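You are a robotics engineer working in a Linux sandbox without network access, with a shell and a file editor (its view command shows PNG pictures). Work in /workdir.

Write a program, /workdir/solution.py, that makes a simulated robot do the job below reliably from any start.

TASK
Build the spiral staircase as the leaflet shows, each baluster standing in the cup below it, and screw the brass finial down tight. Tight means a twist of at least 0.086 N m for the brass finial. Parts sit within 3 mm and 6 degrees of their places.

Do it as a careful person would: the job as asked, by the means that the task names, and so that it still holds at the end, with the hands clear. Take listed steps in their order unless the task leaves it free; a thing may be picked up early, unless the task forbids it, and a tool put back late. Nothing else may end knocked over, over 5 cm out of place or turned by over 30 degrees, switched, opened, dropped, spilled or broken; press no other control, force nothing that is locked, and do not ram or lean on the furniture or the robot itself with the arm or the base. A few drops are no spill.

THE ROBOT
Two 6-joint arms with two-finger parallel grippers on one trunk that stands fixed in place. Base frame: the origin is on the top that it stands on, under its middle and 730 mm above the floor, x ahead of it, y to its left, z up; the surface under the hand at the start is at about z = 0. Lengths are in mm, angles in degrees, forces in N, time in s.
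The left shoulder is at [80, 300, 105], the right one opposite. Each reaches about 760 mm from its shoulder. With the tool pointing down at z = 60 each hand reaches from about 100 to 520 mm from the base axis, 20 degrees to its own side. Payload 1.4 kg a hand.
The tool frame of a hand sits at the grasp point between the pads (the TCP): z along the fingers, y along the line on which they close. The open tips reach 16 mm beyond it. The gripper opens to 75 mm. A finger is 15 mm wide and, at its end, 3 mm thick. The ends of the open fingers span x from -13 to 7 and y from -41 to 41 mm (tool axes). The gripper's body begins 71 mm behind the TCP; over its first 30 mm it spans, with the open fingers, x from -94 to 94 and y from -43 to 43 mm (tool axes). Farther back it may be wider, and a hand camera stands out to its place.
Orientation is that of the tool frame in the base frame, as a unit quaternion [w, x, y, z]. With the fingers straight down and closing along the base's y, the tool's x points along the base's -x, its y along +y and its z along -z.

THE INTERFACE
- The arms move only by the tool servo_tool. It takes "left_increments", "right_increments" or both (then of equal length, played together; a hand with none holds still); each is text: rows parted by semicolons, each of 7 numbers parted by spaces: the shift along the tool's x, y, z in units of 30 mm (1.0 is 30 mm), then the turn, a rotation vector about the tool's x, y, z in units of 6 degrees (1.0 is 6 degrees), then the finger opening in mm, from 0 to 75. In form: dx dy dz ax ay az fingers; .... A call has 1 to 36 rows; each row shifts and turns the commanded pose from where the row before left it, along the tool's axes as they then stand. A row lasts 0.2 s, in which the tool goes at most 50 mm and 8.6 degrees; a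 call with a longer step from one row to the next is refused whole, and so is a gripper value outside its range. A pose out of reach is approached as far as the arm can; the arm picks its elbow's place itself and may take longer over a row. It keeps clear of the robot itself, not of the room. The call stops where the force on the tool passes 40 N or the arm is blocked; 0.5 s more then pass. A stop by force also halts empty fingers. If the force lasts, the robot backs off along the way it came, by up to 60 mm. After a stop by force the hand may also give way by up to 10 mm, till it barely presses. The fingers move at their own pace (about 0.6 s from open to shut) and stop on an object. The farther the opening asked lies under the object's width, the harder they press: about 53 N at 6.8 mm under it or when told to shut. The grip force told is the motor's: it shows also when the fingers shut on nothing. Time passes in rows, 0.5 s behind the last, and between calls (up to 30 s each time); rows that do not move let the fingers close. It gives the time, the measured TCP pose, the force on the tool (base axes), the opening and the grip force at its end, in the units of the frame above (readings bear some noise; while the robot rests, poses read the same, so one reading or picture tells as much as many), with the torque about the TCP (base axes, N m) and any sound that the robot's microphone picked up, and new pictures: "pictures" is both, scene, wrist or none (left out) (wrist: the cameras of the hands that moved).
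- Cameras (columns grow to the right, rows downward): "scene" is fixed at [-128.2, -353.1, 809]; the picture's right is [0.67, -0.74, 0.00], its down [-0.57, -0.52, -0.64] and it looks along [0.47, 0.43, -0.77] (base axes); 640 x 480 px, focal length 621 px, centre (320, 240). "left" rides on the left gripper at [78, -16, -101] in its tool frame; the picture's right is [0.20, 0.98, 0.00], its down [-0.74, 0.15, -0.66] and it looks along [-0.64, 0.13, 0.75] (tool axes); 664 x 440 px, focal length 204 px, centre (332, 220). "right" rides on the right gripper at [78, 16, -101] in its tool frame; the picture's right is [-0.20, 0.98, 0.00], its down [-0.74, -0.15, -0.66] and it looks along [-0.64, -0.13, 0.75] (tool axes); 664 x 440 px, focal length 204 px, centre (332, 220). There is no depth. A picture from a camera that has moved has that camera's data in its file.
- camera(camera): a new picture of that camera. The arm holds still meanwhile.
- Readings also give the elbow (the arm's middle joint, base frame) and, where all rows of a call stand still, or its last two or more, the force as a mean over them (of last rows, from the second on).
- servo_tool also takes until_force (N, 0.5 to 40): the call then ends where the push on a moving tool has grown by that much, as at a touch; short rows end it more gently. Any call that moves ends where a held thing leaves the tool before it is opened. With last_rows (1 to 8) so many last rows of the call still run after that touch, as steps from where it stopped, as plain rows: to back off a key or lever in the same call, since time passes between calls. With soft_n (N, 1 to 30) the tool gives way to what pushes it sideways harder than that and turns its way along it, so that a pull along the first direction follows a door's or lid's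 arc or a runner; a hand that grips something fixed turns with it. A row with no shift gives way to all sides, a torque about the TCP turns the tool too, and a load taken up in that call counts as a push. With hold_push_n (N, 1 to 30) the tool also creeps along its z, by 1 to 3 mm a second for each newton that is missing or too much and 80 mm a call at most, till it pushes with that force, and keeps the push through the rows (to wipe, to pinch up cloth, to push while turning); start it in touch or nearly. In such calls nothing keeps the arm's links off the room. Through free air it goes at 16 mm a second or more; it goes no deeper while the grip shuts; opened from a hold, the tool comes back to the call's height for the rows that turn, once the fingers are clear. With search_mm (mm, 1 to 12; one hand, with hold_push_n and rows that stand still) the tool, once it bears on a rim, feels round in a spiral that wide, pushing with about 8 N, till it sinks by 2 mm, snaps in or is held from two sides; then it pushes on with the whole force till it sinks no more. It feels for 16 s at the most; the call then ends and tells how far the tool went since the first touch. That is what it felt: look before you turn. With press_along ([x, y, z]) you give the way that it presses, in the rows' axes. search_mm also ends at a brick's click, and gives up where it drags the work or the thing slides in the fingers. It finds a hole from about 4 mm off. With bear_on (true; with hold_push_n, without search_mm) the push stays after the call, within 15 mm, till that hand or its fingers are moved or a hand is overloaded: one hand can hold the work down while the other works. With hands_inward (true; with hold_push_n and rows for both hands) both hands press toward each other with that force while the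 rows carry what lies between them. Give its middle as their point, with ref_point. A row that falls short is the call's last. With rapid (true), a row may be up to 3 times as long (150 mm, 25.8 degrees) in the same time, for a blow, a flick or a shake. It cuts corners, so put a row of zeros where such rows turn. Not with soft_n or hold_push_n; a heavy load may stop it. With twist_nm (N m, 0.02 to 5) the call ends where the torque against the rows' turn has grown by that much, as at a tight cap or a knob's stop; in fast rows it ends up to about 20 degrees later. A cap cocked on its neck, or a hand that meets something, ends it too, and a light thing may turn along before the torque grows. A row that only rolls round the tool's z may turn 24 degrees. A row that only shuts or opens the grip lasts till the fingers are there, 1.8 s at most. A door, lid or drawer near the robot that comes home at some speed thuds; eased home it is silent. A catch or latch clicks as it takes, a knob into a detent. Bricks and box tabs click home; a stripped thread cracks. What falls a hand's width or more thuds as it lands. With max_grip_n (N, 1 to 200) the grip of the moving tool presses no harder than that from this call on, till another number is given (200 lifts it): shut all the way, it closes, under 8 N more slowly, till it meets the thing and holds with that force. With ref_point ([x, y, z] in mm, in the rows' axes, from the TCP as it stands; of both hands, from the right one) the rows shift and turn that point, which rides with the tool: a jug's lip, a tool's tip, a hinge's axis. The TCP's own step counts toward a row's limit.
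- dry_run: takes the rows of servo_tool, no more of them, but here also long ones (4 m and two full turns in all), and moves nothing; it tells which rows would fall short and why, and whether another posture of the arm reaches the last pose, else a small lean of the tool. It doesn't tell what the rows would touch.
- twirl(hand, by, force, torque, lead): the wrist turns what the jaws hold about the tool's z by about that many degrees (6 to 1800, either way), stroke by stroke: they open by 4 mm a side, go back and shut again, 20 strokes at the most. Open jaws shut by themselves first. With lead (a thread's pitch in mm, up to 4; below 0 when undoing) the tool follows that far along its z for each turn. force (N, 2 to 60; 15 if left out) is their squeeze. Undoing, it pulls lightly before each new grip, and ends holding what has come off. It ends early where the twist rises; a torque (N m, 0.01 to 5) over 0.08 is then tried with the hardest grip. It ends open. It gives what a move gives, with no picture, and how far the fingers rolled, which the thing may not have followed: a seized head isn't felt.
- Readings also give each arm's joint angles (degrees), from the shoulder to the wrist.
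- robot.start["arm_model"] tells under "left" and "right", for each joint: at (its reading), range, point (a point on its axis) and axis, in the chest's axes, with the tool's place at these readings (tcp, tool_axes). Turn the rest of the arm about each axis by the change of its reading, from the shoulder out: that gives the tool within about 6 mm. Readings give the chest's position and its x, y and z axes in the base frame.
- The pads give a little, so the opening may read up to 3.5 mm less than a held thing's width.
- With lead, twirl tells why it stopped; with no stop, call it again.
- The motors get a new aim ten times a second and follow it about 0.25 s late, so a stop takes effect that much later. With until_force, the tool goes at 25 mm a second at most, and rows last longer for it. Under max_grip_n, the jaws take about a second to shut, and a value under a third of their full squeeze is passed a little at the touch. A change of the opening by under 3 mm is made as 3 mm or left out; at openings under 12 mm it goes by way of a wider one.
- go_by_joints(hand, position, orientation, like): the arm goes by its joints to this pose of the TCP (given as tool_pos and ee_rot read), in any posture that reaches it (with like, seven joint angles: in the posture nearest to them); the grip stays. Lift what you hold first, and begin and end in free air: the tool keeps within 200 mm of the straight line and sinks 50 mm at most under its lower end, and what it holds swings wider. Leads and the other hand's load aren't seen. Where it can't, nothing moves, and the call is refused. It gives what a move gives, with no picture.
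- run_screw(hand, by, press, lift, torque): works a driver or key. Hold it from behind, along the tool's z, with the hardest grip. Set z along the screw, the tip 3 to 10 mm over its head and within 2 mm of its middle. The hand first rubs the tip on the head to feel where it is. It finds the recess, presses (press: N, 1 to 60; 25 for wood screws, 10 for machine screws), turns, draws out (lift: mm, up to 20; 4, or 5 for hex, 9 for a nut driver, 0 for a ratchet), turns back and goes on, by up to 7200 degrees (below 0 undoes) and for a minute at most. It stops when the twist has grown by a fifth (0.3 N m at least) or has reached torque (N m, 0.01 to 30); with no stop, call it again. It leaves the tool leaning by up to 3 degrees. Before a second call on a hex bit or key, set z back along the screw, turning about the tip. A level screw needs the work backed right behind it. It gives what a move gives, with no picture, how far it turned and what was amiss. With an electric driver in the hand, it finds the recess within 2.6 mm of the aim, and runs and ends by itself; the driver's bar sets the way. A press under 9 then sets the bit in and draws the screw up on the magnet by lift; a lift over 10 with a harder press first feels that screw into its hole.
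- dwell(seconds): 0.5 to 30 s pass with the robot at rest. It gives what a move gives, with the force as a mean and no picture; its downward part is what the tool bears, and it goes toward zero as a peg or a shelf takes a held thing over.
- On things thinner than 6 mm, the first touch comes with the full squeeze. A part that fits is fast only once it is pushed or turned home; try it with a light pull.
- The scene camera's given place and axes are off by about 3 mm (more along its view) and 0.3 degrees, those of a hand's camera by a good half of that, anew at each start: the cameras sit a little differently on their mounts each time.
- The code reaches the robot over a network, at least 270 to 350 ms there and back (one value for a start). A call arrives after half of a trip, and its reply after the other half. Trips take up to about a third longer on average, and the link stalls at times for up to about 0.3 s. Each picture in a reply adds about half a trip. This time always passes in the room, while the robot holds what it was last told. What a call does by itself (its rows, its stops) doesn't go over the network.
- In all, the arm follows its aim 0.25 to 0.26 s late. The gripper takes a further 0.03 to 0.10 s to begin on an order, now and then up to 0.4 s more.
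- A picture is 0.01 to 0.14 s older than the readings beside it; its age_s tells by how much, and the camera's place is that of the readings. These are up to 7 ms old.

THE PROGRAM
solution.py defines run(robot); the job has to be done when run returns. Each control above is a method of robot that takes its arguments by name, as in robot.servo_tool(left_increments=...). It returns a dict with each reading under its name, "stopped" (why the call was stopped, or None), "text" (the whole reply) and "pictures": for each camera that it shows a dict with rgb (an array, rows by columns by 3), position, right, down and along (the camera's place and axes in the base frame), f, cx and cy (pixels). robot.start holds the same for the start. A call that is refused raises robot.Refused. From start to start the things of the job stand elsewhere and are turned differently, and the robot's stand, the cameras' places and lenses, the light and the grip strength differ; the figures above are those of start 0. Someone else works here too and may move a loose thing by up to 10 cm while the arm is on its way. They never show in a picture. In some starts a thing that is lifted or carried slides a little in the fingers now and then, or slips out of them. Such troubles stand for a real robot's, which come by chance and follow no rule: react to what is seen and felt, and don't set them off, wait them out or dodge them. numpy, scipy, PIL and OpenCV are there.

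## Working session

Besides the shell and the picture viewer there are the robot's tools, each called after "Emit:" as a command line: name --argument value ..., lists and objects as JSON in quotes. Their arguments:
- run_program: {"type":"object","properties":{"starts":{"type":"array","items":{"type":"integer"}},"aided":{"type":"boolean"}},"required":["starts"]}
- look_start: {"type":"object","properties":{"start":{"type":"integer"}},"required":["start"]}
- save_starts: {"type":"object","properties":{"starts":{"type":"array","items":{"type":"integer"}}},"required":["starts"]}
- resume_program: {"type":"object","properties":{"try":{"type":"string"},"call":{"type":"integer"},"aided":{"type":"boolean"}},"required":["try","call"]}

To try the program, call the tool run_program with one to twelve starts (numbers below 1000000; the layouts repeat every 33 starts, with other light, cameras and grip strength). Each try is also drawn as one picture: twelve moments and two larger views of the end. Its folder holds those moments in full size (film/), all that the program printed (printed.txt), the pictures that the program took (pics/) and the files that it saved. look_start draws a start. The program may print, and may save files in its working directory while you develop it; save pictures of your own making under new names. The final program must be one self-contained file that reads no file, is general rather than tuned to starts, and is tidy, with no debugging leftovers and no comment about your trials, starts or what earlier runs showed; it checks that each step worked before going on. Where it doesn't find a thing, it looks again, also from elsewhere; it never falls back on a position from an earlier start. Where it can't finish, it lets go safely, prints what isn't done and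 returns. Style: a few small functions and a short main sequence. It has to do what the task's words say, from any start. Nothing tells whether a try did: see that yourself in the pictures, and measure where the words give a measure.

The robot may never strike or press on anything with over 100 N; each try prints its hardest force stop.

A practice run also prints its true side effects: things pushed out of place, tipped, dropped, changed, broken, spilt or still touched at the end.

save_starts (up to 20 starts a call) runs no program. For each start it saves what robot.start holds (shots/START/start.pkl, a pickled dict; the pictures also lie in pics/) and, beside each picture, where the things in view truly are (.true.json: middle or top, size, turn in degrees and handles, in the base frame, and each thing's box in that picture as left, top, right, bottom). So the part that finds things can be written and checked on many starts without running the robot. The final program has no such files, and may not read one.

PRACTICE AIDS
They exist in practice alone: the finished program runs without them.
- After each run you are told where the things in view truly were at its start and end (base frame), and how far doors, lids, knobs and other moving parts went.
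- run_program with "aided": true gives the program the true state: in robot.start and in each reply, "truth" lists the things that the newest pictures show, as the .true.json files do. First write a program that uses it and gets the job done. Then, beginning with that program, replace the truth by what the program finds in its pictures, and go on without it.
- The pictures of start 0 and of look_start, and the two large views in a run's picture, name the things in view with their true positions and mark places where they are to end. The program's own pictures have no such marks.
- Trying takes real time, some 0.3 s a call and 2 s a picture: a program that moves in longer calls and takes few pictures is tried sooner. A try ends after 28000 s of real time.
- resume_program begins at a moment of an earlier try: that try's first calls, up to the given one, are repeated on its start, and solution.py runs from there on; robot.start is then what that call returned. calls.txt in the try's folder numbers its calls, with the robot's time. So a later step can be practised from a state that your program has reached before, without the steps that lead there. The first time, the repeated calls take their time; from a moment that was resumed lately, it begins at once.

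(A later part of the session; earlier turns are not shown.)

```bash
cd /workdir; wc -l src/*.py
```

```text
  143 src/a_geometry.py
  337 src/b_vision.py
  128 src/b_zparts.py
  141 src/c_arm.py
  148 src/d_room.py
  112 src/e_find.py
  143 src/f_survey.py
  151 src/g_plan.py
  353 src/h_work.py
   67 src/i_main.py
  106 src/z_dev.py
 1829 total
```

```bash
cd /workdir; cat src/h_work.py
```

```text
# ---------------------------------------------------------------- taking and putting down

SQUEEZE = 40.0


def hiders(parts, pose):
    """The solids of those parts that stand near enough to a pose to hide what is there."""
    return [(part.kind.solids, part.pose) for part in parts if norm((part.pose - pose)[:3, 3]) < 130]


def across(view, prior, pose):
    """The pose, put as far from the camera as the prior: one view does not tell how far off a round thing is."""
    ray = unit(prior[:3, 3] - view.eye)
    return shift(*ray * (ray @ (prior - pose)[:3, 3])) @ pose


def refit(room, arm, part, reach):
    """Corrects the pose of a loose part by a look from the hand. Tells whether the part is there."""
    others = hiders(without(room.parts, part), part.pose)
    pose, share, _ = trace(arm.look(), part.kind.solids, part.pose, [3, 3, 1.5, 2, 2, 3], reach, others)
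    if share > part.kind.share - 0.15:
        part.pose = pose
    return part.pose is pose and share > 0


def approach(room, arm, part, grip):
    """Brings the open fingers round a part, looking at it on the way."""
    arm.grip(grip.opening)
    far = room.comfort(arm, [backed(part.pose @ grip.pose, distance) for distance in (60, 80)]).min() > 10
    room.travel(arm, arm.solve(backed(part.pose @ grip.pose, 80 if far else STANDOFF)))
    part.lost = not refit(room, arm, part, 14)
    if part.lost:
        raise Trouble(f"the {part.kind.name} is not where it was")
    for distance in (STANDOFF, 10)[not far:]:
        arm.reach(backed(part.pose @ grip.pose, distance), distance / 4)
        refit(room, arm, part, 5)
    arm.reach(part.pose @ grip.pose)


def take(room, arm, part, grip, lift=45.0):
    """Picks a part up and measures how it lies in the fingers."""
    room.failures[grip] += 1
    approach(room, arm, part, grip)
    arm.grip(0, SQUEEZE)
    room.loose.remove(part)
    arm.load, arm.hold, arm.mishaps = Part(part.kind, inv(grip.held.pose)), grip.held, 0
    arm.tremble(arm.line(shift(z=min(lift, 22)) @ arm.goal(), 2.5))
    if lift > 22:
        arm.settle(arm.line(shift(z=lift - 22) @ arm.goal()))
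    view, expected = arm.look(), arm.pose() @ arm.load.pose
    pose, share, _ = trace(view, part.kind.solids, expected, [2] * 6, 8, hiders(room.parts, expected))
    if share < part.kind.share - 0.2:
        raise Trouble(f"the {part.kind.name} lies askew in the fingers")
    arm.load.pose = inv(arm.pose()) @ (across(view, expected, pose) if part.kind.round else pose)
    room.failures[grip] -= 1


def let_go(room, arm):
    """Opens the fingers and backs off. The part is among the loose ones again."""
    part, arm.load = Part(arm.load.kind, arm.pose() @ arm.load.pose), None
    room.loose.append(part)
    arm.grip(arm.hold.opening)
    arm.settle(arm.line(backed(arm.goal(), STANDOFF)))
    return part


def put_down(room, arm, pose):
    """Lays the held part on the table."""
    goal = pose @ inv(arm.load.pose)
    goal[2, 3] -= place(pose, arm.load.kind.corners)[:, 2].min()
    room.travel(arm, arm.solve(shift(z=45) @ goal))
    arm.reach(shift(z=10) @ goal)
    arm.tremble(arm.line(shift(z=-1) @ goal, 2))
    part = let_go(room, arm)
    part.lost = not refit(room, arm, part, 10)


def restage(room, plan, parts):
    """Moves one of some parts, with either hand, to where the left hand can do better with it."""
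    for arm in room.arms:
        room.park(arm)
    options = [(*plan.best_restaging(arm, part), arm, part) for arm in room.arms for part in parts]
    cost, grip, pose, arm, part = min(options, key=lambda option: option[0])
    if cost > 999:
        raise Trouble(f"neither hand can get at a {plan.kind.name}")
    take(room, arm, part, grip)
    put_down(room, arm, pose)


def set_aside(room, arm):
    """Lays the held part on a free place of the table."""
    _, _, pose = Plan(room, arm.load.kind, room.parts).best_place(arm, [arm.hold], [0], room.parts)
    if pose is None:
        raise Trouble(f"there is no place for the {arm.load.kind.name}")
    put_down(room, arm, pose)


# ---------------------------------------------------------------- bringing a part to its seat

def is_seated(kind, seat, pose):
    """Whether the bore and, on a tread or the landing, the baluster's foot are in their places."""
    points = np.array([(0, 0, 0), (0, 0, kind.height) if kind.round else (REACH, 0, 0)])
    errors = place(inv(seat) @ pose, points) - points
    if kind.round:
        return norm(errors[:, :2], axis=1).max() < 3.5 and -2.5 < errors[0, 2] < kind.proud + 2.5
    return norm(errors[:, :2], axis=1).max() < 2.4 and (errors[:, 2] < [2.5, 1.3]).all()


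def sight(room, part, at_entry=False):
    """Looks from the left hand at a part near its seat and corrects its pose. Gives the seat as it shows from there."""
    view, (seat, entry), base = room.left.look(), room.next_seat(part.kind), room.built[0]
    below = base if at_entry or len(room.built) < 3 else room.built[-1]
    solids = [post((0, 0, 0), 2.8, -min(110, entry), 0, BRASS)] if at_entry else below.kind.solids
    mark = base.pose @ shift(z=POLE) if at_entry else below.pose
    near = hiders(without(without(room.parts, below), part), part.pose)
    pose, share, edges = trace(view, part.kind.solids, part.pose, [2] * 6, 8, [*near, (solids, mark)])
    found, mark_share, mark_edges = trace(view, solids, mark, [2, 2, 1, 0.1, 0.1, 2], 10, [*near, (part.kind.solids, pose)])
    tiles = None if at_entry else tile_edges(view, found @ inv(mark) @ base.pose, found)
    marks = [(view, 1, edges) for edges in (mark_edges if mark_share > 0.3 else None, tiles) if edges is not None]
    base.lost, part.lost = not marks and (at_entry or part.kind is NEWEL), share < 0.3
    if base.lost or part.lost:
        raise Trouble(f"the {'base' if base.lost else part.kind.name} is not where it should be")
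    pose, found = fuse([(view, 0, edges), *marks], [part.pose, mark], [[1.5] * 6, [1.5, 1.5, 1, 0.05, 0.05, 2]])
    part.pose = across(view, part.pose, pose) if part.kind.round else pose
    if at_entry:
        return shift(*(across(view, mark, found) - mark)[:3, 3]) @ seat
    room.move_base(levelled(found @ inv(mark) @ base.pose))
    return found @ inv(mark) @ seat


def sight_load(room, at_entry=False):
    """Looks how the held part lies in the left hand. Gives its seat, and how it stands to that."""
    left = room.left
    part = Part(left.load.kind, left.pose() @ left.load.pose)
    seat = sight(room, part, at_entry)
    left.load.pose = inv(left.pose()) @ part.pose
    return seat, standing(seat, part.pose)


def over(arm, seat, height, angle):
    """The tool pose that holds the load at some height and turn over its seat."""
    return seat @ shift(z=height) @ turn(z=angle) @ inv(arm.load.pose)


def touch_down(room, angle):
    """Stands the newel post on the tiles beside its socket. Level with them, its tip shows how far off it is."""
    left, (seat, _) = room.left, sight_load(room)
    spots = np.array([seat @ turn(z=angle) @ shift(*polar(17, side * a, 0)) @ turn(z=-angle) for side in (1, -1) for a in (60, 90, 120)])
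    spots = spots[abs((inv(room.base) @ spots)[:, :2, 3]).max(1) < 68]
    spot = max(spots, key=lambda spot: room.comfort(left, over(left, spot, 0, angle)))
    left.settle(left.line(over(left, spot, 22, angle)))
    left.tremble(left.line(over(left, spot, -7, angle), 2))
    seat, (_, height, _) = sight_load(room)
    ray = (left.load.pose - left.mount)[:3, 3]
    left.load.pose = shift(*ray * height / -((inv(seat) @ left.pose())[2, :3] @ ray)) @ left.load.pose
    left.settle(left.line(over(left, spot, 22, angle)))


def thread(room, plan, angle):
    """Sets the held part over the pole's tip or into its socket, trying nearer and farther if it does not go on."""
    left, depth, on_pole = room.left, max(plan.entry - 11, plan.kind.proud - 3), plan.kind is not NEWEL
    room.travel(left, left.solve(over(left, plan.seat, plan.entry + HOVER, angle)))
    left.trim()
    if not on_pole:
        touch_down(room, angle)
        left.reach(over(left, room.next_seat(NEWEL)[0], plan.entry + HOVER, angle))
    away = unit((plan.seat - left.pose() @ left.mount)[:3, 3] * [1, 1, 0])
    for farther in (0, 2, -2, 4, -4, 0):
        for look in range(3):
            seat = shift(*farther * away) @ sight_load(room, on_pole)[0]
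            if look and standing(seat, left.pose() @ left.load.pose)[0] < 1:
                break
            left.reach(over(left, seat, plan.entry + 5, angle), 1.2)
        left.tremble(left.line(over(left, seat, depth, angle), 1))
        seat, (off, height, _) = sight_load(room, on_pole)
        if off < 6 and height < depth + 5:
            return depth
        left.reach(shift(z=plan.entry + 8 - depth) @ left.goal())
    room.built[0].lost = True
    raise Trouble(f"the {plan.kind.name} does not go on")


def lower(room, seat, way):
    """Carries the held part along the pole through (height, turn) steps, easing it back wherever it binds."""
    left, done, binds = room.left, 0, 0
    offset = (inv(seat) @ left.pose() @ left.load.pose)[:2, 3] / max(way[0, 0], LOW)
    steps = [step for start, end in zip(way, way[1:])
             for step in np.linspace(start, end, int(max(abs(end - start) / [4, 3])) + 2)[1:]]

    def poses(stretch):
        return [over(left, seat @ shift(*offset * height), height, angle) for height, angle in stretch]

    while done < len(steps):
        left.follow(shaken(left.rows(poses(steps[done:done + 4]))))
        if (left.pose() - left.goal())[2, 3] < 7:
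            done += 4
            continue
        done, binds = max(done - 4, 0), binds + 1
        left.tremble(left.line(poses([steps[done]])[0], 4))
        if binds > 3:
            raise Trouble(f"the {left.load.kind.name} sticks on the pole")
        with suppress(Trouble):
            sight_load(room)
        left.settle(left.line(poses([steps[done]])[0]))
    left.settle()


def set_home(room, angle):
    """Sets the held part down from just over its seat. A turn of zero is its place."""
    left, kind, turned = room.left, room.left.load.kind, angle
    for attempt in range(4):
        for _ in range(3):
            seat, (_, _, now) = sight_load(room)
            if kind.round or abs(now - angle) < (4 if angle else 0.9):
                break
            turned += np.clip(angle - now, -6, 6)
            left.settle(left.line(over(left, seat, LOW, turned)))
        left.tremble(left.line(over(left, seat, -2.5 - attempt, turned), 1))
        seat, _ = sight_load(room)
        if kind.round or angle or is_seated(kind, seat, left.pose() @ left.load.pose):
            break
        left.tremble(left.line(over(left, seat, LOW, turned), 2))


def release(room):
    """Lets go of the part at its seat, and counts it as built if it has stayed in place."""
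    part = let_go(room, room.left)
    accept(room, part, sight(room, part))


def accept(room, part, seat):
    if is_seated(part.kind, seat, part.pose):
        room.loose.remove(part)
        room.built.append(Part(part.kind, room.next_seat(part.kind)[0]))


def install(room, plan):
    """Brings the held part from anywhere down to its seat, or as near to it as this grip allows."""
    left = room.left
    pose = left.pose() @ left.load.pose
    cost, way = plan.way_down(left.hold, pose if plan.threaded(pose) else None)
    if plan.threaded(pose):
        way = np.vstack([standing(plan.seat, pose)[1:], *([way] if cost < np.inf else [])])
    elif cost == np.inf or left.mishaps > 1:
        return set_aside(room, left)
    else:
        way = np.minimum(way, [thread(room, plan, way[0, 1]), np.inf])
    if plan.kind not in (NEWEL, FINIAL):
        lower(room, room.next_seat(plan.kind)[0], np.vstack([way, (LOW, way[-1, 1])]))
    if plan.kind not in (NEWEL, FINIAL) or plan.threaded(pose):
        set_home(room, way[-1, 1])
    release(room)


def advance(room, kind):
    """Takes the next step toward having a part of this kind in its place. One that lies on the base comes first."""
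    if room.right.load:
        set_aside(room, room.right)
    room.park(room.right)
    parts = [part for part in room.loose if part.kind is kind]
    begun = [part for part in parts if abs(place(inv(room.base), part.middle())[:2]).max() < 75][:1]
    plan = Plan(room, kind, [part for part in room.parts if part not in begun])
    if room.left.load:
        install(room, plan)
    elif not parts:
        search(room, kind, room.base[:3, 3])
    elif pick := plan.best_pick(begun or parts):
        take(room, room.left, *pick, LOW if plan.threaded(pick[0].pose) else 45)
    elif begun and plan.threaded(begun[0].pose):
        raise Trouble(f"the {kind.name} on the pole is out of reach")
    else:
        restage(room, plan, begun or parts)


# ---------------------------------------------------------------- screwing the finial down

TWIST = 0.15  # N m at which a stroke ends
WRENCH = tool((0, 0, 13), 0, 75) @ shift(z=-7)  # the tool's pose in the frame of the finial's seat


def orbit(room):
    """The tool poses of the longest clockwise stroke round the finial that is clear."""
    left, centre = room.left, room.built[-1].pose[:3, 3]
    poses = shift(*centre) @ joint_turns(2, bearing(centre - left.root) + np.arange(57, -58, -6)) @ WRENCH
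    clear = room.comfort(left, [poses, backed(poses, STANDOFF)], opening=34, parts=room.built[:-1]).min(0) > LEAST
    poses = max((poses[run][clear[run]] for run in np.split(np.arange(len(poses)), np.flatnonzero(~clear))), key=len)
    if len(poses) < 6:
        raise Trouble("there is no room to turn the finial")
    return poses


def find_axis(room):
    """Looks at the finial from both ends of the stroke. Gives the gap that is left under it."""
    left, poses, (sleeve, finial), sightings = room.left, backed(orbit(room), STANDOFF), room.built[-2:], []
    room.travel(left, left.solve(poses[-1]))
    for path in (poses[-1:], poses[::-1]):
        left.settle(left.rows(path))
        view = left.look()
        for index, part in enumerate((finial, sleeve)):
            pose = part.pose @ shift(z=3 * (part is finial))
            _, share, edges = trace(view, part.kind.solids, pose, [4, 4, 3, 0.1, 0.1, 1], 12, hiders(without(room.built, part), pose))
            if share > 0.3:
                sightings.append((view, index, edges))
    if sum(index == 0 for _, index, _ in sightings) < 2:
        room.built[0].lost = True
        raise Trouble("the finial is not where it should be")
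    top, below = fuse(sightings, [finial.pose @ shift(z=3), sleeve.pose], [[5, 5, 3, 0.1, 0.1, 1]] * 2, [0.5, 0.5, 0.5, 0.1, 0.1, 0.1])
    room.move_base(shift(*(top - finial.pose)[:2, 3]) @ room.base)
    return (top - below)[2, 3] - SLEEVE.height


def stroke(arm, poses):
    """Grips the finial, turns it through the poses and lets go. Tells whether the twist has ended the turn."""
    arm.grip(0, 45)
    if not arm.holding():
        raise Trouble("the fingers have missed the finial")
    path = np.array(arm.rows(shift(z=-1) @ poses))
    try:
        arm.follow(path[1:6] + 0.8 * FRICTION * np.clip(np.diff(path[:6], axis=0) / 0.3, -1, 1), twist_nm=TWIST)
    except Trouble:
        if "torque" not in (arm.reply["stopped"] or ""):
            raise
        arm.droop, droop = np.zeros(6), arm.droop
        arm.grip(34)
        arm.anchor()
        arm.droop = droop
        return True
    arm.tremble(list(path[5:]))
    arm.grip(34)
    return False


def tighten(room):
    """Screws the finial down until two strokes in a row end at the twist, with no gap left under it."""
    left, stops = room.left, 0
    left.hold = FINIAL.grips[0]
    left.grip(34)
    for _ in range(16):
        gap = find_axis(room)
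        if stops >= 2 and gap < 2.5:
            return
        poses, stops = orbit(room), 0
        left.reach(poses[0])
        for _ in range(6):
            stops = stops + 1 if stroke(left, poses) else 0
            here = np.argmin(norm(left.solve(poses) - left.aim, axis=1))
            left.settle(left.rows(poses[here::-1]))
            if stops >= 2:
                break
        left.settle(left.line(backed(poses[0], STANDOFF)))
    raise Trouble("the finial does not get tight")
```

```bash
cd /workdir; cat src/a_geometry.py src/b_vision.py
```

```text
"""Builds the spiral staircase: newel post, seven treads, landing, sleeve and finial."""
from collections import Counter
from contextlib import suppress
from functools import cached_property, lru_cache
from itertools import chain

import cv2
import numpy as np
from numpy.linalg import inv, norm
from scipy.optimize import least_squares
from scipy.sparse.csgraph import dijkstra
from scipy.spatial import ConvexHull


class Trouble(Exception):
    """A step that did not work."""


# ---------------------------------------------------------------- poses (4 x 4, mm and degrees)

def shift(x=0.0, y=0.0, z=0.0):
    pose = np.eye(4)
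    pose[:3, 3] = x, y, z
    return pose


def turn(x=0.0, y=0.0, z=0.0):
    pose = np.eye(4)
    pose[:3, :3] = cv2.Rodrigues(np.radians([x, y, z]))[0]
    return pose


def rotation(pose):
    return np.degrees(cv2.Rodrigues(np.ascontiguousarray(pose[:3, :3]))[0].ravel())


def about(point, motion):
    return shift(*point) @ motion @ shift(*-np.asarray(point))


def place(pose, points):
    """Points, or beads (x, y, z, radius), carried by a pose or by each of an array of poses."""
    points = np.asarray(points, float)
    offset = pose[..., :3, 3] if pose.ndim == 2 else pose[..., None, :3, 3]
    moved = points[..., :3] @ np.swapaxes(pose[..., :3, :3], -1, -2) + offset
    return np.concatenate([moved, points[..., 3:] + 0 * moved[..., :1]], -1)


def unit(vectors):
    return vectors / (norm(vectors, axis=-1, keepdims=True) + 1e-9)


def polar(radius, angle, z):
    return np.array([radius * np.cos(np.radians(angle)), radius * np.sin(np.radians(angle)), z])


def bearing(vector):
    return np.degrees(np.arctan2(vector[1], vector[0]))


def wrap(angle):
    return (angle + 180) % 360 - 180


def between(start, end, step=10.0, angle=4.0):
    """Poses along the straight way from start (left out) to end."""
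    move, spin = end[:3, 3] - start[:3, 3], rotation(inv(start) @ end)
    count = int(np.ceil(max(norm(move) / step, norm(spin) / angle, 1e-6)))
    return [shift(*move * i / count) @ start @ turn(*spin * i / count) for i in range(1, count + 1)]


def from_reading(position, quaternion):
    w, axis = quaternion[0], np.array(quaternion[1:])
    return shift(*position) @ turn(*unit(axis) * np.degrees(2 * np.arctan2(norm(axis), w)))


def quaternion_of(pose):
    spin = rotation(pose)
    half = np.radians(norm(spin)) / 2
    return [float(v) for v in (np.cos(half), *unit(spin) * np.sin(half))]


# ---------------------------------------------------------------- kinematics

DOWN = np.diag([-1.0, 1, -1, 1])
LOWEST = np.array([-148, -88, 2, -88, 2, -118.0])
HIGHEST = np.array([173, 118, 175, 88, 178, 118.0])
WRIST_TO_TCP = np.array([44, 0, 166.3])


def tool(position, heading, lean):
    """Tool pose whose fingers lean from straight down toward the heading, the camera trailing."""
    return shift(*position) @ turn(z=heading) @ turn(y=-lean) @ DOWN


def joint_turns(axis, angles):
    a, b = (axis + 1) % 3, (axis + 2) % 3
    poses = np.zeros(np.shape(angles) + (4, 4)) + np.eye(4)
    cos, sin = np.cos(np.radians(angles)), np.sin(np.radians(angles))
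    poses[..., a, a], poses[..., a, b], poses[..., b, a], poses[..., b, b] = cos, -sin, sin, cos
    return poses


def links(side, joints):
    """Frames of shoulder, elbow, forearm's end and tool; side is 1 for the left arm, -1 for the right."""
    q = np.moveaxis(np.asarray(joints, float), -1, 0)
    shoulder = shift(60, 300 * side, 105) @ joint_turns(2, -side * q[0]) @ shift(x=20)
    elbow = shoulder @ joint_turns(1, q[1]) @ shift(z=264)
    forearm = elbow @ joint_turns(1, q[2] - 90) @ shift(245, 0, 60)
    wrist = forearm @ joint_turns(1, q[3] - 90) @ shift(z=-74) @ joint_turns(0, side * (q[4] - 90))
    return shoulder, elbow, forearm, wrist @ joint_turns(2, side * q[5]) @ DOWN @ shift(*WRIST_TO_TCP)


def forward(side, joints):
    return links(side, joints)[-1]


def inverse(side, poses):
    """Joint angles for tool poses; very large where a pose is out of reach."""
    poses = np.asarray(poses)
    wrist = poses[..., :3, 3] - poses[..., :3, :3] @ WRIST_TO_TCP - [60, 300 * side, 105]
    azimuth = np.degrees(np.arctan2(wrist[..., 1], wrist[..., 0]))
    local = joint_turns(2, -azimuth) @ poses @ DOWN
    pitch = np.arctan2(local[..., 0, 2], local[..., 2, 2])
    swing = np.arcsin(np.clip(-local[..., 1, 2], -1, 1))
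    roll = np.arctan2(local[..., 1, 0], local[..., 1, 1])
    x = np.hypot(wrist[..., 0], wrist[..., 1]) - 20 + 74 * np.sin(pitch)
    z = wrist[..., 2] + 74 * np.cos(pitch)
    forearm = np.hypot(245, 60)
    cos = (x * x + z * z - 264 ** 2 - forearm ** 2) / (2 * 264 * forearm)
    bend = np.arccos(np.clip(cos, -1, 1))
    q2 = np.degrees(np.arctan2(x, z) - np.arctan2(forearm * np.sin(bend), 264 + forearm * cos))
    q3 = np.degrees(bend + np.arctan2(60, 245))
    joints = np.stack([-side * azimuth, q2, q3, np.degrees(pitch) + 180 - q2 - q3,
                       90 + side * np.degrees(swing), side * np.degrees(roll)], -1)
    return np.where(np.abs(cos)[..., None] < 0.985, joints, 999.0)


def slack(joints):
    """Degrees left to the nearest joint limit."""
    return np.minimum(joints - LOWEST, HIGHEST - joints).min(-1)


# ---------------------------------------------------------------- pictures

GREEN, BRASS, WOOD, FREE = range(4)  # layers of a picture


def shades(rgb):
    """For green and for brass, a value that is low on a part and higher beside it."""
    red, green, blue = np.moveaxis(rgb, -1, 0)
    return np.stack([red, 255 * (blue + 4) / (red + green + 8)], -1)


def tints(rgb):
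    """The shades, made independent of how bright the light is."""
    values = np.log(shades(rgb) + 8) * np.float32([0.7, 1.3])
    values[..., GREEN] += 1.5 * np.log((rgb[..., 0] + 8) / (rgb[..., 1] + 8))
    return values


class View:
    """A picture together with the pose of the camera that took it."""

    def __init__(self, picture, pose=None, hand=()):
        self.rgb, self.hand = np.ascontiguousarray(picture["rgb"], np.uint8), hand
        self.focal, self.centre = picture["f"], np.array([picture["cx"], picture["cy"]]) - 0.5
        self.pose = camera_pose(picture) if pose is None else pose

    @cached_property
    def marks(self):
        """How much each pixel stands out as green or brass, looks like wood, and is left free by the hand."""
        red, green, blue = np.moveaxis(np.float32(self.rgb) + 8, -1, 0)
        dark, brass, tinged = (cv2.morphologyEx(blur(image, 0.5), cv2.MORPH_BLACKHAT, np.ones((35, 35)))
                               for image in (*np.moveaxis(tints(np.float32(self.rgb)), -1, 0), np.log(red / green)))
        marks = np.clip(np.dstack([np.minimum(dark / 1.3, tinged / 0.3), brass - 0.4]), 0, 1)
        marks = blur(0.5 * (marks + cv2.dilate(marks, np.ones((3, 3)))), 0.8)
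        marks = np.dstack([marks, np.clip(np.log(red / blue), 0, 0.55), np.ones_like(red)])
        for solids, pose in self.hand:
            for solid in solids:
                corners = np.clip(self.project(place(pose, solid.corners)), -9999, 9999).astype(np.int32)
                cv2.fillConvexPoly(marks, cv2.convexHull(corners), (0, 0, 0, 0))
        return np.uint8(255 * marks)

    def marks_at(self, points):
        return sample(self.marks, self.project(points)) / 255

    @property
    def eye(self):
        return self.pose[:3, 3]

    def project(self, points):
        local = (points - self.eye) @ self.pose[:3, :3]
        return local[..., :2] / np.maximum(local[..., 2:], 1e-3) * self.focal + self.centre

    def inside(self, pixels, margin=3):
        return ((pixels > margin) & (pixels < np.array(self.rgb.shape[1::-1]) - 1 - margin)).all(-1)

    def on_level(self, pixels, level):
        """Where the pixels' rays meet the x-y plane of a pose."""
        rays = np.c_[(pixels - self.centre) / self.focal, np.ones(len(pixels))] @ self.pose[:3, :3].T
        drop = np.minimum(rays @ level[:3, 2], -1e-3)
        return self.eye + rays * ((level[:3, 3] - self.eye) @ level[:3, 2] / drop)[:, None]


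def camera_pose(picture):
    u, _, vt = np.linalg.svd(np.array([picture["right"], picture["down"], picture["along"]]).T)
    pose = shift(*picture["position"])
    pose[:3, :3] = u @ vt
    return pose


def sample(image, pixels):
    """Bilinear values of an image at any array of pixels; zero outside."""
    flat = np.clip(pixels.reshape(-1, 2), -9, 9999).astype(np.float32)
    grid = np.resize(flat, (len(flat) // 1000 + 1, 1000, 2))
    values = np.float32(cv2.remap(image, grid, None, cv2.INTER_LINEAR))
    return values.reshape(-1, *image.shape[2:])[:len(flat)].reshape(pixels.shape[:-1] + image.shape[2:])


def blur(image, sigma):
    return cv2.GaussianBlur(image, (0, 0), sigma)


def align(view, pose, points, pixels, normals, prior, doubt, scale, outline=False):
    """Moves a pose so that its points project onto the lines through the pixels.

    doubt: how far the pose may be from the prior, as (x, y, z, turn x, turn y, turn z)."""
    weights = np.diag(np.append(0.25 / np.asarray(doubt, float), 1.0 if outline else 1e3) ** 2)
    halo = 0.0
    for _ in range(5):
        world = place(pose, points)
        local = (world - view.eye) @ view.pose[:3, :3]
        miss = ((view.project(world) - pixels) * normals).sum(1) + halo
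        slope = np.c_[normals, -(normals * local[:, :2]).sum(1) / local[:, 2]] * (view.focal / local[:, 2:])
        slope = slope @ view.pose[:3, :3].T
        slope = np.c_[slope, np.radians(np.cross(world - pose[:3, 3], slope)), np.ones(len(miss))]
        trust = slope.T / (1 + (miss / scale) ** 2) ** 2
        away = np.r_[pose[:3, 3] - prior[:3, 3], rotation(pose @ inv(prior)), halo]
        step = -np.linalg.solve(trust @ slope + weights, trust @ miss + weights @ away)
        pose = shift(*step[:3]) @ about(pose[:3, 3], turn(*step[3:6])) @ pose
        halo += step[6]
    return pose, miss


# ---------------------------------------------------------------- the tiled base (origin: foot of the pole)

TILE, DECK, POLE = 19.5, 14.0, 204.0


def lattice(half):
    i, j = np.mgrid[-half:half + 1, -half:half + 1].reshape(2, -1)
    return np.c_[i, j, 0 * i] * TILE


def tile_corners(view):
    """Pixels where two red and two white tiles meet."""
    red, grey, blue = cv2.split(np.float32(view.rgb))
    smooth = blur(np.log(grey + 10), 1.2)
    xx, yy, xy = (cv2.Sobel(smooth, cv2.CV_32F, *order) for order in ((2, 0), (0, 2), (1, 1)))
    saddle = xy ** 2 - xx * yy
    peaks = (saddle == cv2.dilate(saddle, np.ones((5, 5)))) & (saddle > 0.006)
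    redness = blur((red - 2 * grey + blue) / (red + grey + blue + 20), 1)
    colourful = cv2.morphologyEx(redness, cv2.MORPH_GRADIENT, np.ones((9, 9))) > 0.022
    pixels = np.argwhere(peaks & colourful)[:, ::-1].astype(np.float32)
    pixels = pixels[view.inside(pixels, 5)]
    if not len(pixels):
        return pixels
    pixels = cv2.cornerSubPix(grey, pixels.reshape(-1, 1, 2).copy(), (3, 3), (-1, -1), (3, 30, 0.01)).reshape(-1, 2)
    angles = np.arange(16) * np.pi / 8
    ring = sample(smooth, pixels[:, None] + 3 * np.c_[np.cos(angles), np.sin(angles)])
    symmetric = (ring[:, :8] - ring[:, 8:]).std(1) < 0.6 * ring.std(1)
    return pixels[symmetric & (sample(saddle, pixels) > 0.6 * ring.var(1))]


def match_tiles(view, corners, pose, grid, radii):
    """Fits a pose to the tile corners, spreading from its origin; also tells which grid points agree."""
    prior, agree = pose, np.zeros(len(grid), bool)
    for radius, scale in radii:
        gaps = norm(place(inv(pose), view.on_level(corners, pose))[None] - grid[:, None], axis=2)
        near = (gaps.min(1) < 0.3 * TILE) & (norm(grid, axis=1) < radius * TILE)
        if near.sum() < 4:
            break
        pose, miss = align(view, pose, grid[near].repeat(2, 0), corners[gaps.argmin(1)[near]].repeat(2, 0),
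                           np.tile(np.eye(2), (near.sum(), 1)), prior, [8, 8, 8, 2, 2, 2], scale)
        agree[:] = False
        agree[near] = norm(miss.reshape(-1, 2), axis=1) < 0.5
    return pose, agree


def track_base(view, expected):
    """The base's pose as a view shows it near where it is expected, and how many corners agree."""
    corners = tile_corners(view)
    if len(corners) < 4:
        return expected, 0
    pose, agree = match_tiles(view, corners, expected, lattice(3), [(5, 4), (5, 1.5), (5, 0.6), (5, 0.4)])
    return pose, agree.sum()


def tile_edges(view, expected, frame):
    """The tiles near where they are expected, as `trace` gives the edges of a part whose pose is frame; or None."""
    pose, count = track_base(view, expected)
    points, normals = lattice(2).repeat(4, 0), np.tile([[1, 0], [0, 1], [-1, 0], [0, -1]], (25, 1))
    return (place(inv(frame) @ expected, points), view.project(place(pose, points)), normals) if count >= 10 else None


def find_base(view):
    """The base's pose, up to a half turn, where a view shows all four of its sides; else None."""
    corners = tile_corners(view)
    ground = view.on_level(corners, shift(z=DECK))
    offsets = ground[None] - ground[:, None]
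    neighbours = abs(norm(offsets, axis=2) - TILE) < 3.5
    for seed in sorted(np.flatnonzero(neighbours.sum(1) == 4), key=lambda i: norm(ground[i] - view.eye))[:9:2]:
        yaw = np.degrees(np.angle(np.exp(4j * np.radians(bearing(offsets[seed, neighbours[seed]].T))).sum())) / 4
        pose, agree = match_tiles(view, corners, shift(*ground[seed]) @ turn(z=yaw), lattice(6),
                                  [(1.5, 4), (2.5, 2), (3.5, 1.5), (5, 1), (9, 1), (9, 0.5)])
        counts = np.lib.stride_tricks.sliding_window_view(agree.reshape(13, 13), (7, 7)).sum((2, 3)).ravel()
        second, best = np.argsort(counts)[-2:]
        if counts[best] >= max(22, counts[second] + 1):
            pose = pose @ shift(*lattice(3)[best])
            even, odd = (sample(view.rgb, view.project(place(pose, lattice(3)[::2] + [5, side, 0])))[:, 1]
                         for side in (5, -5))
            return track_base(view, pose @ turn(z=90 * (np.median(even - odd) < 0)))[0]
    return None


# ---------------------------------------------------------------- solids and their outlines

class Solid:
    """The convex hull of some points. Without a colour it only hides what lies behind it."""

    def __init__(self, points, colour=None):
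        hull = ConvexHull(np.vstack([np.reshape(group, (-1, 3)) for group in points]))
        self.colour, self.facets, self.corners = colour, hull.equations, hull.points[hull.vertices]
        self.planes = np.unique(hull.equations.round(5), axis=0)
        self.pairs = np.c_[np.arange(len(hull.simplices)).repeat(3), hull.neighbors.ravel()]
        self.edges = hull.points[hull.simplices[:, [[1, 2], [0, 2], [0, 1]]].reshape(-1, 2)]

    def outline(self, eye):
        """Points along the silhouette seen from eye, and their outward normals."""
        facing = self.facets @ np.append(eye, 1) > 0
        starts, ends = np.moveaxis(self.edges[facing[self.pairs[:, 0]] & ~facing[self.pairs[:, 1]]], 1, 0)
        normals = unit(np.cross(ends - starts, starts - eye))
        normals *= np.sign(((starts - self.corners.mean(0)) * normals).sum(1))[:, None]
        lengths = norm(np.cross(ends - starts, unit(starts - eye)), axis=1)
        total = np.cumsum(lengths)
        marks = np.arange(0.7, total[-1], np.clip(norm(eye) / 100, 1.5, 2.5)) if len(total) else total
        edge = np.searchsorted(total, marks)
        return ends[edge] + (starts - ends)[edge] * ((total[edge] - marks) / lengths[edge])[:, None], normals[edge]

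    def hides(self, eye, points, margin):
        """Which points lie behind the solid or, if it is dark green, in front of it too."""
        rate = (points - eye) @ self.planes[:, :3].T
        time = (margin - self.planes @ np.append(eye, 1)) / np.where(abs(rate) < 1e-9, 1e-9, rate)
        enter, leave = np.where(rate < 0, time, 0).max(1), np.where(rate >= 0, time, 9).min(1)
        return (enter < leave) & ((enter < 1) | (self.colour == GREEN))


def ring(radius, z, centre=(0, 0, 0)):
    count = 24 if radius > 4 else 12
    return np.array([polar(radius * (1 + 3.3 / count ** 2), 360 * i / count, z) for i in range(count)]) + centre


def post(centre, radius, bottom, top, colour=GREEN):
    return Solid([ring(radius, bottom, centre), ring(radius, top, centre)], colour)


def bar(start, end, radius):
    way = np.subtract(end, start)
    frame = shift(*start) @ turn(z=bearing(way)) @ turn(y=np.degrees(np.arccos(unit(way)[2])))
    return Solid(place(frame, [ring(radius, 0), ring(radius, norm(way))]), GREEN)


def ball(centre, radius, colour):
    heights = np.sin(np.radians(np.arange(-80, 81, 20)))
    return Solid([ring(radius * np.sqrt(1 - h * h), radius * h, centre) for h in heights], colour)


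def box(xs, ys, zs, colour=None, pose=np.eye(4)):
    return Solid(place(pose, [(x, y, z) for x in xs for y in ys for z in zs]), colour)


def outline(eye, solids, pose, others=()):
    """The visible silhouette of a part in its own frame: points, normals and colours."""
    local, rows = place(inv(pose), eye), []
    for index, solid in enumerate(solids):
        if solid.colour is not None:
            points, normals = solid.outline(local)
            rows.append(np.c_[points, normals, np.full((len(points), 2), (solid.colour, index))])
    rows = np.vstack(rows)
    for index, solid in enumerate(solids):
        rows = rows[~solid.hides(local, rows[:, :3], -0.2 if solid.colour is None else 0.7) | (rows[:, 7] == index)]
    for other_solids, other_pose in others:
        for solid in other_solids:
            rows = rows[~solid.hides(place(inv(other_pose), eye), place(inv(other_pose) @ pose, rows[:, :3]), 1.5)]
    return rows[:, :3], rows[:, 3:6], rows[:, 6].astype(int)


def image_normals(view, pose, points, normals):
    """Where outline points show in the picture, and the outward direction there."""
    world, normals = place(pose, points), normals @ pose[:3, :3].T
    return view.project(world), unit(normals @ view.pose[:3, :2])


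def edge_support(view, pixels, outward, colours):
    """How well the picture turns from the part's colour to another across each outline point."""
    inner, outer = (tints(sample(view.rgb, pixels + side * outward)) for side in (-1.1, 1.1))
    rise = np.where(colours == GREEN, outer[..., 0] - inner[..., 0], outer[..., 1] - inner[..., 1])
    return np.clip(rise / 0.4, -0.5, 1) * view.inside(pixels)


def slide(view, pose, points, normals, colours, reach, doubt):
    """Shifts a pose across the line of sight, by up to reach mm, and turns it to where its outline fits best."""
    middle = place(pose, points.mean(0))
    sight, arms = middle - view.eye, place(pose, points) - middle
    across, outward = unit(np.cross(sight, view.pose[:3, 1])), image_normals(view, pose, points, normals)[1]
    steps = np.arange(-1, 1.001, 1 / np.ceil(reach * view.focal / (sight @ view.pose[:3, 2]) / 1.2)) * reach
    moves = np.stack(np.meshgrid(steps, steps), -1).reshape(-1, 2) @ [across, unit(np.cross(sight, across))]
    moves, dice = np.c_[moves, 0 * moves], np.random.default_rng(0)
    for size in (1, 0.7, 0.5, 0.3, 0):
        moved = middle + arms + moves[:, None, :3] + np.cross(np.radians(moves[:, None, 3:]), arms)
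        support = edge_support(view, view.project(moved), outward, colours).mean(1)
        best = moves[np.argsort(0.04 * ((moves / np.r_[[reach] * 3, doubt[3:]] / [1, 1, 1, 3, 3, 3]) ** 2).sum(1) - support)[:12]]
        moves = np.vstack([best, best.repeat(30, 0) + dice.normal(0, size, (360, 6)) * np.r_[0.8, 0.8, 0.8, doubt[3:]]])
    return shift(*best[0, :3]) @ about(middle, turn(*best[0, 3:])) @ pose


def find_edges(view, pixels, outward, colours, reach):
    """For each outline point, the nearest step from dark to bright along its normal."""
    steps = np.arange(-reach - 0.75, reach + 0.76, 0.25)
    line = pixels[:, None] + outward[:, None] * steps[:, None]
    tangent = outward[:, None, ::-1] * [1, -1]
    profile = sum(shades(sample(view.rgb, line + tangent * aside)) for aside in (-0.7, 0, 0.7)) / 3
    profile = profile[np.arange(len(pixels)), :, colours]
    rise = profile[:, 6:] - profile[:, :-6]
    contrast, steps = rise / (profile[:, 6:] + profile[:, :-6] + 12), steps[3:-3]
    peak = np.argmax(np.minimum(contrast, 0.15 + 0.4 * contrast) * np.exp(-0.5 * (steps / reach) ** 2), 1)
    weight = np.where(abs(steps - steps[peak][:, None]) < 1.1, np.maximum(rise, 0) ** 3, 0)
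    found = pixels + outward * (weight @ steps / (weight.sum(1) + 1e-6))[:, None]
    return found, (contrast[np.arange(len(pixels)), peak] > 0.08) & view.inside(pixels, reach + 1)


def trace(view, solids, pose, doubt, reach=0, others=()):
    """Fits a part's outline in one view: its pose, the share of the outline found, and the edges found."""
    prior, others = pose, [*others, *view.hand]
    for stage, search in enumerate((3, 2.5, 2, 1.5, 1.5, 1.2)):
        if stage % 2 == 0:
            points, normals, colours = outline(view.eye, solids, pose, others)
            if view.inside(view.project(place(pose, points))).sum() < 8:
                return prior, 0.0, None
        if stage == 0 and reach:
            pose = slide(view, pose, points, normals, colours, reach, doubt)
        pixels, outward = image_normals(view, pose, points, normals)
        found, used = find_edges(view, pixels, outward, colours, search)
        edges = points[used], found[used], outward[used]
        pose, miss = align(view, pose, *edges, prior, doubt, 0.6 * search, True)
    share = (abs(miss) < 0.5).sum() / max(view.inside(pixels).sum(), 0.6 * len(points))
    return pose, share, [column[abs(miss) < 1] for column in edges]


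def fuse(sightings, poses, doubts, camera_doubt=(2.5, 2.5, 2.5, 0.3, 0.3, 0.3)):
    """Poses that agree best with (view, number of the pose, edges) sightings. The first view sets the frame."""
    views = list(dict.fromkeys(view for view, _, _ in sightings))
    spread = np.r_[np.ravel(doubts), np.tile(camera_doubt, len(views) - 1), np.full(len(sightings), 0.3)]

    def moved(pose, by):
        return shift(*by[:3]) @ about(pose[:3, 3], turn(*by[3:])) @ pose

    def misses(x):
        steps, halos = np.split(x * spread, [-len(sightings)])
        steps = steps.reshape(-1, 6)
        errors = [np.eye(4), *(moved(view.pose, by) @ inv(view.pose) for view, by in zip(views[1:], steps[len(poses):]))]
        found = [((view.project(place(errors[views.index(view)] @ moved(poses[i], steps[i]), points)) - pixels)
                  * normals).sum(1) + halo for (view, i, (points, pixels, normals)), halo in zip(sightings, halos)]
        return np.r_[np.arcsinh(np.concatenate(found) / 0.4) * 0.6, x]

    steps = least_squares(misses, 0 * spread, method="lm", max_nfev=12 * len(spread)).x * spread
    return [moved(pose, steps[6 * i:6 * i + 6]) for i, pose in enumerate(poses)]
```

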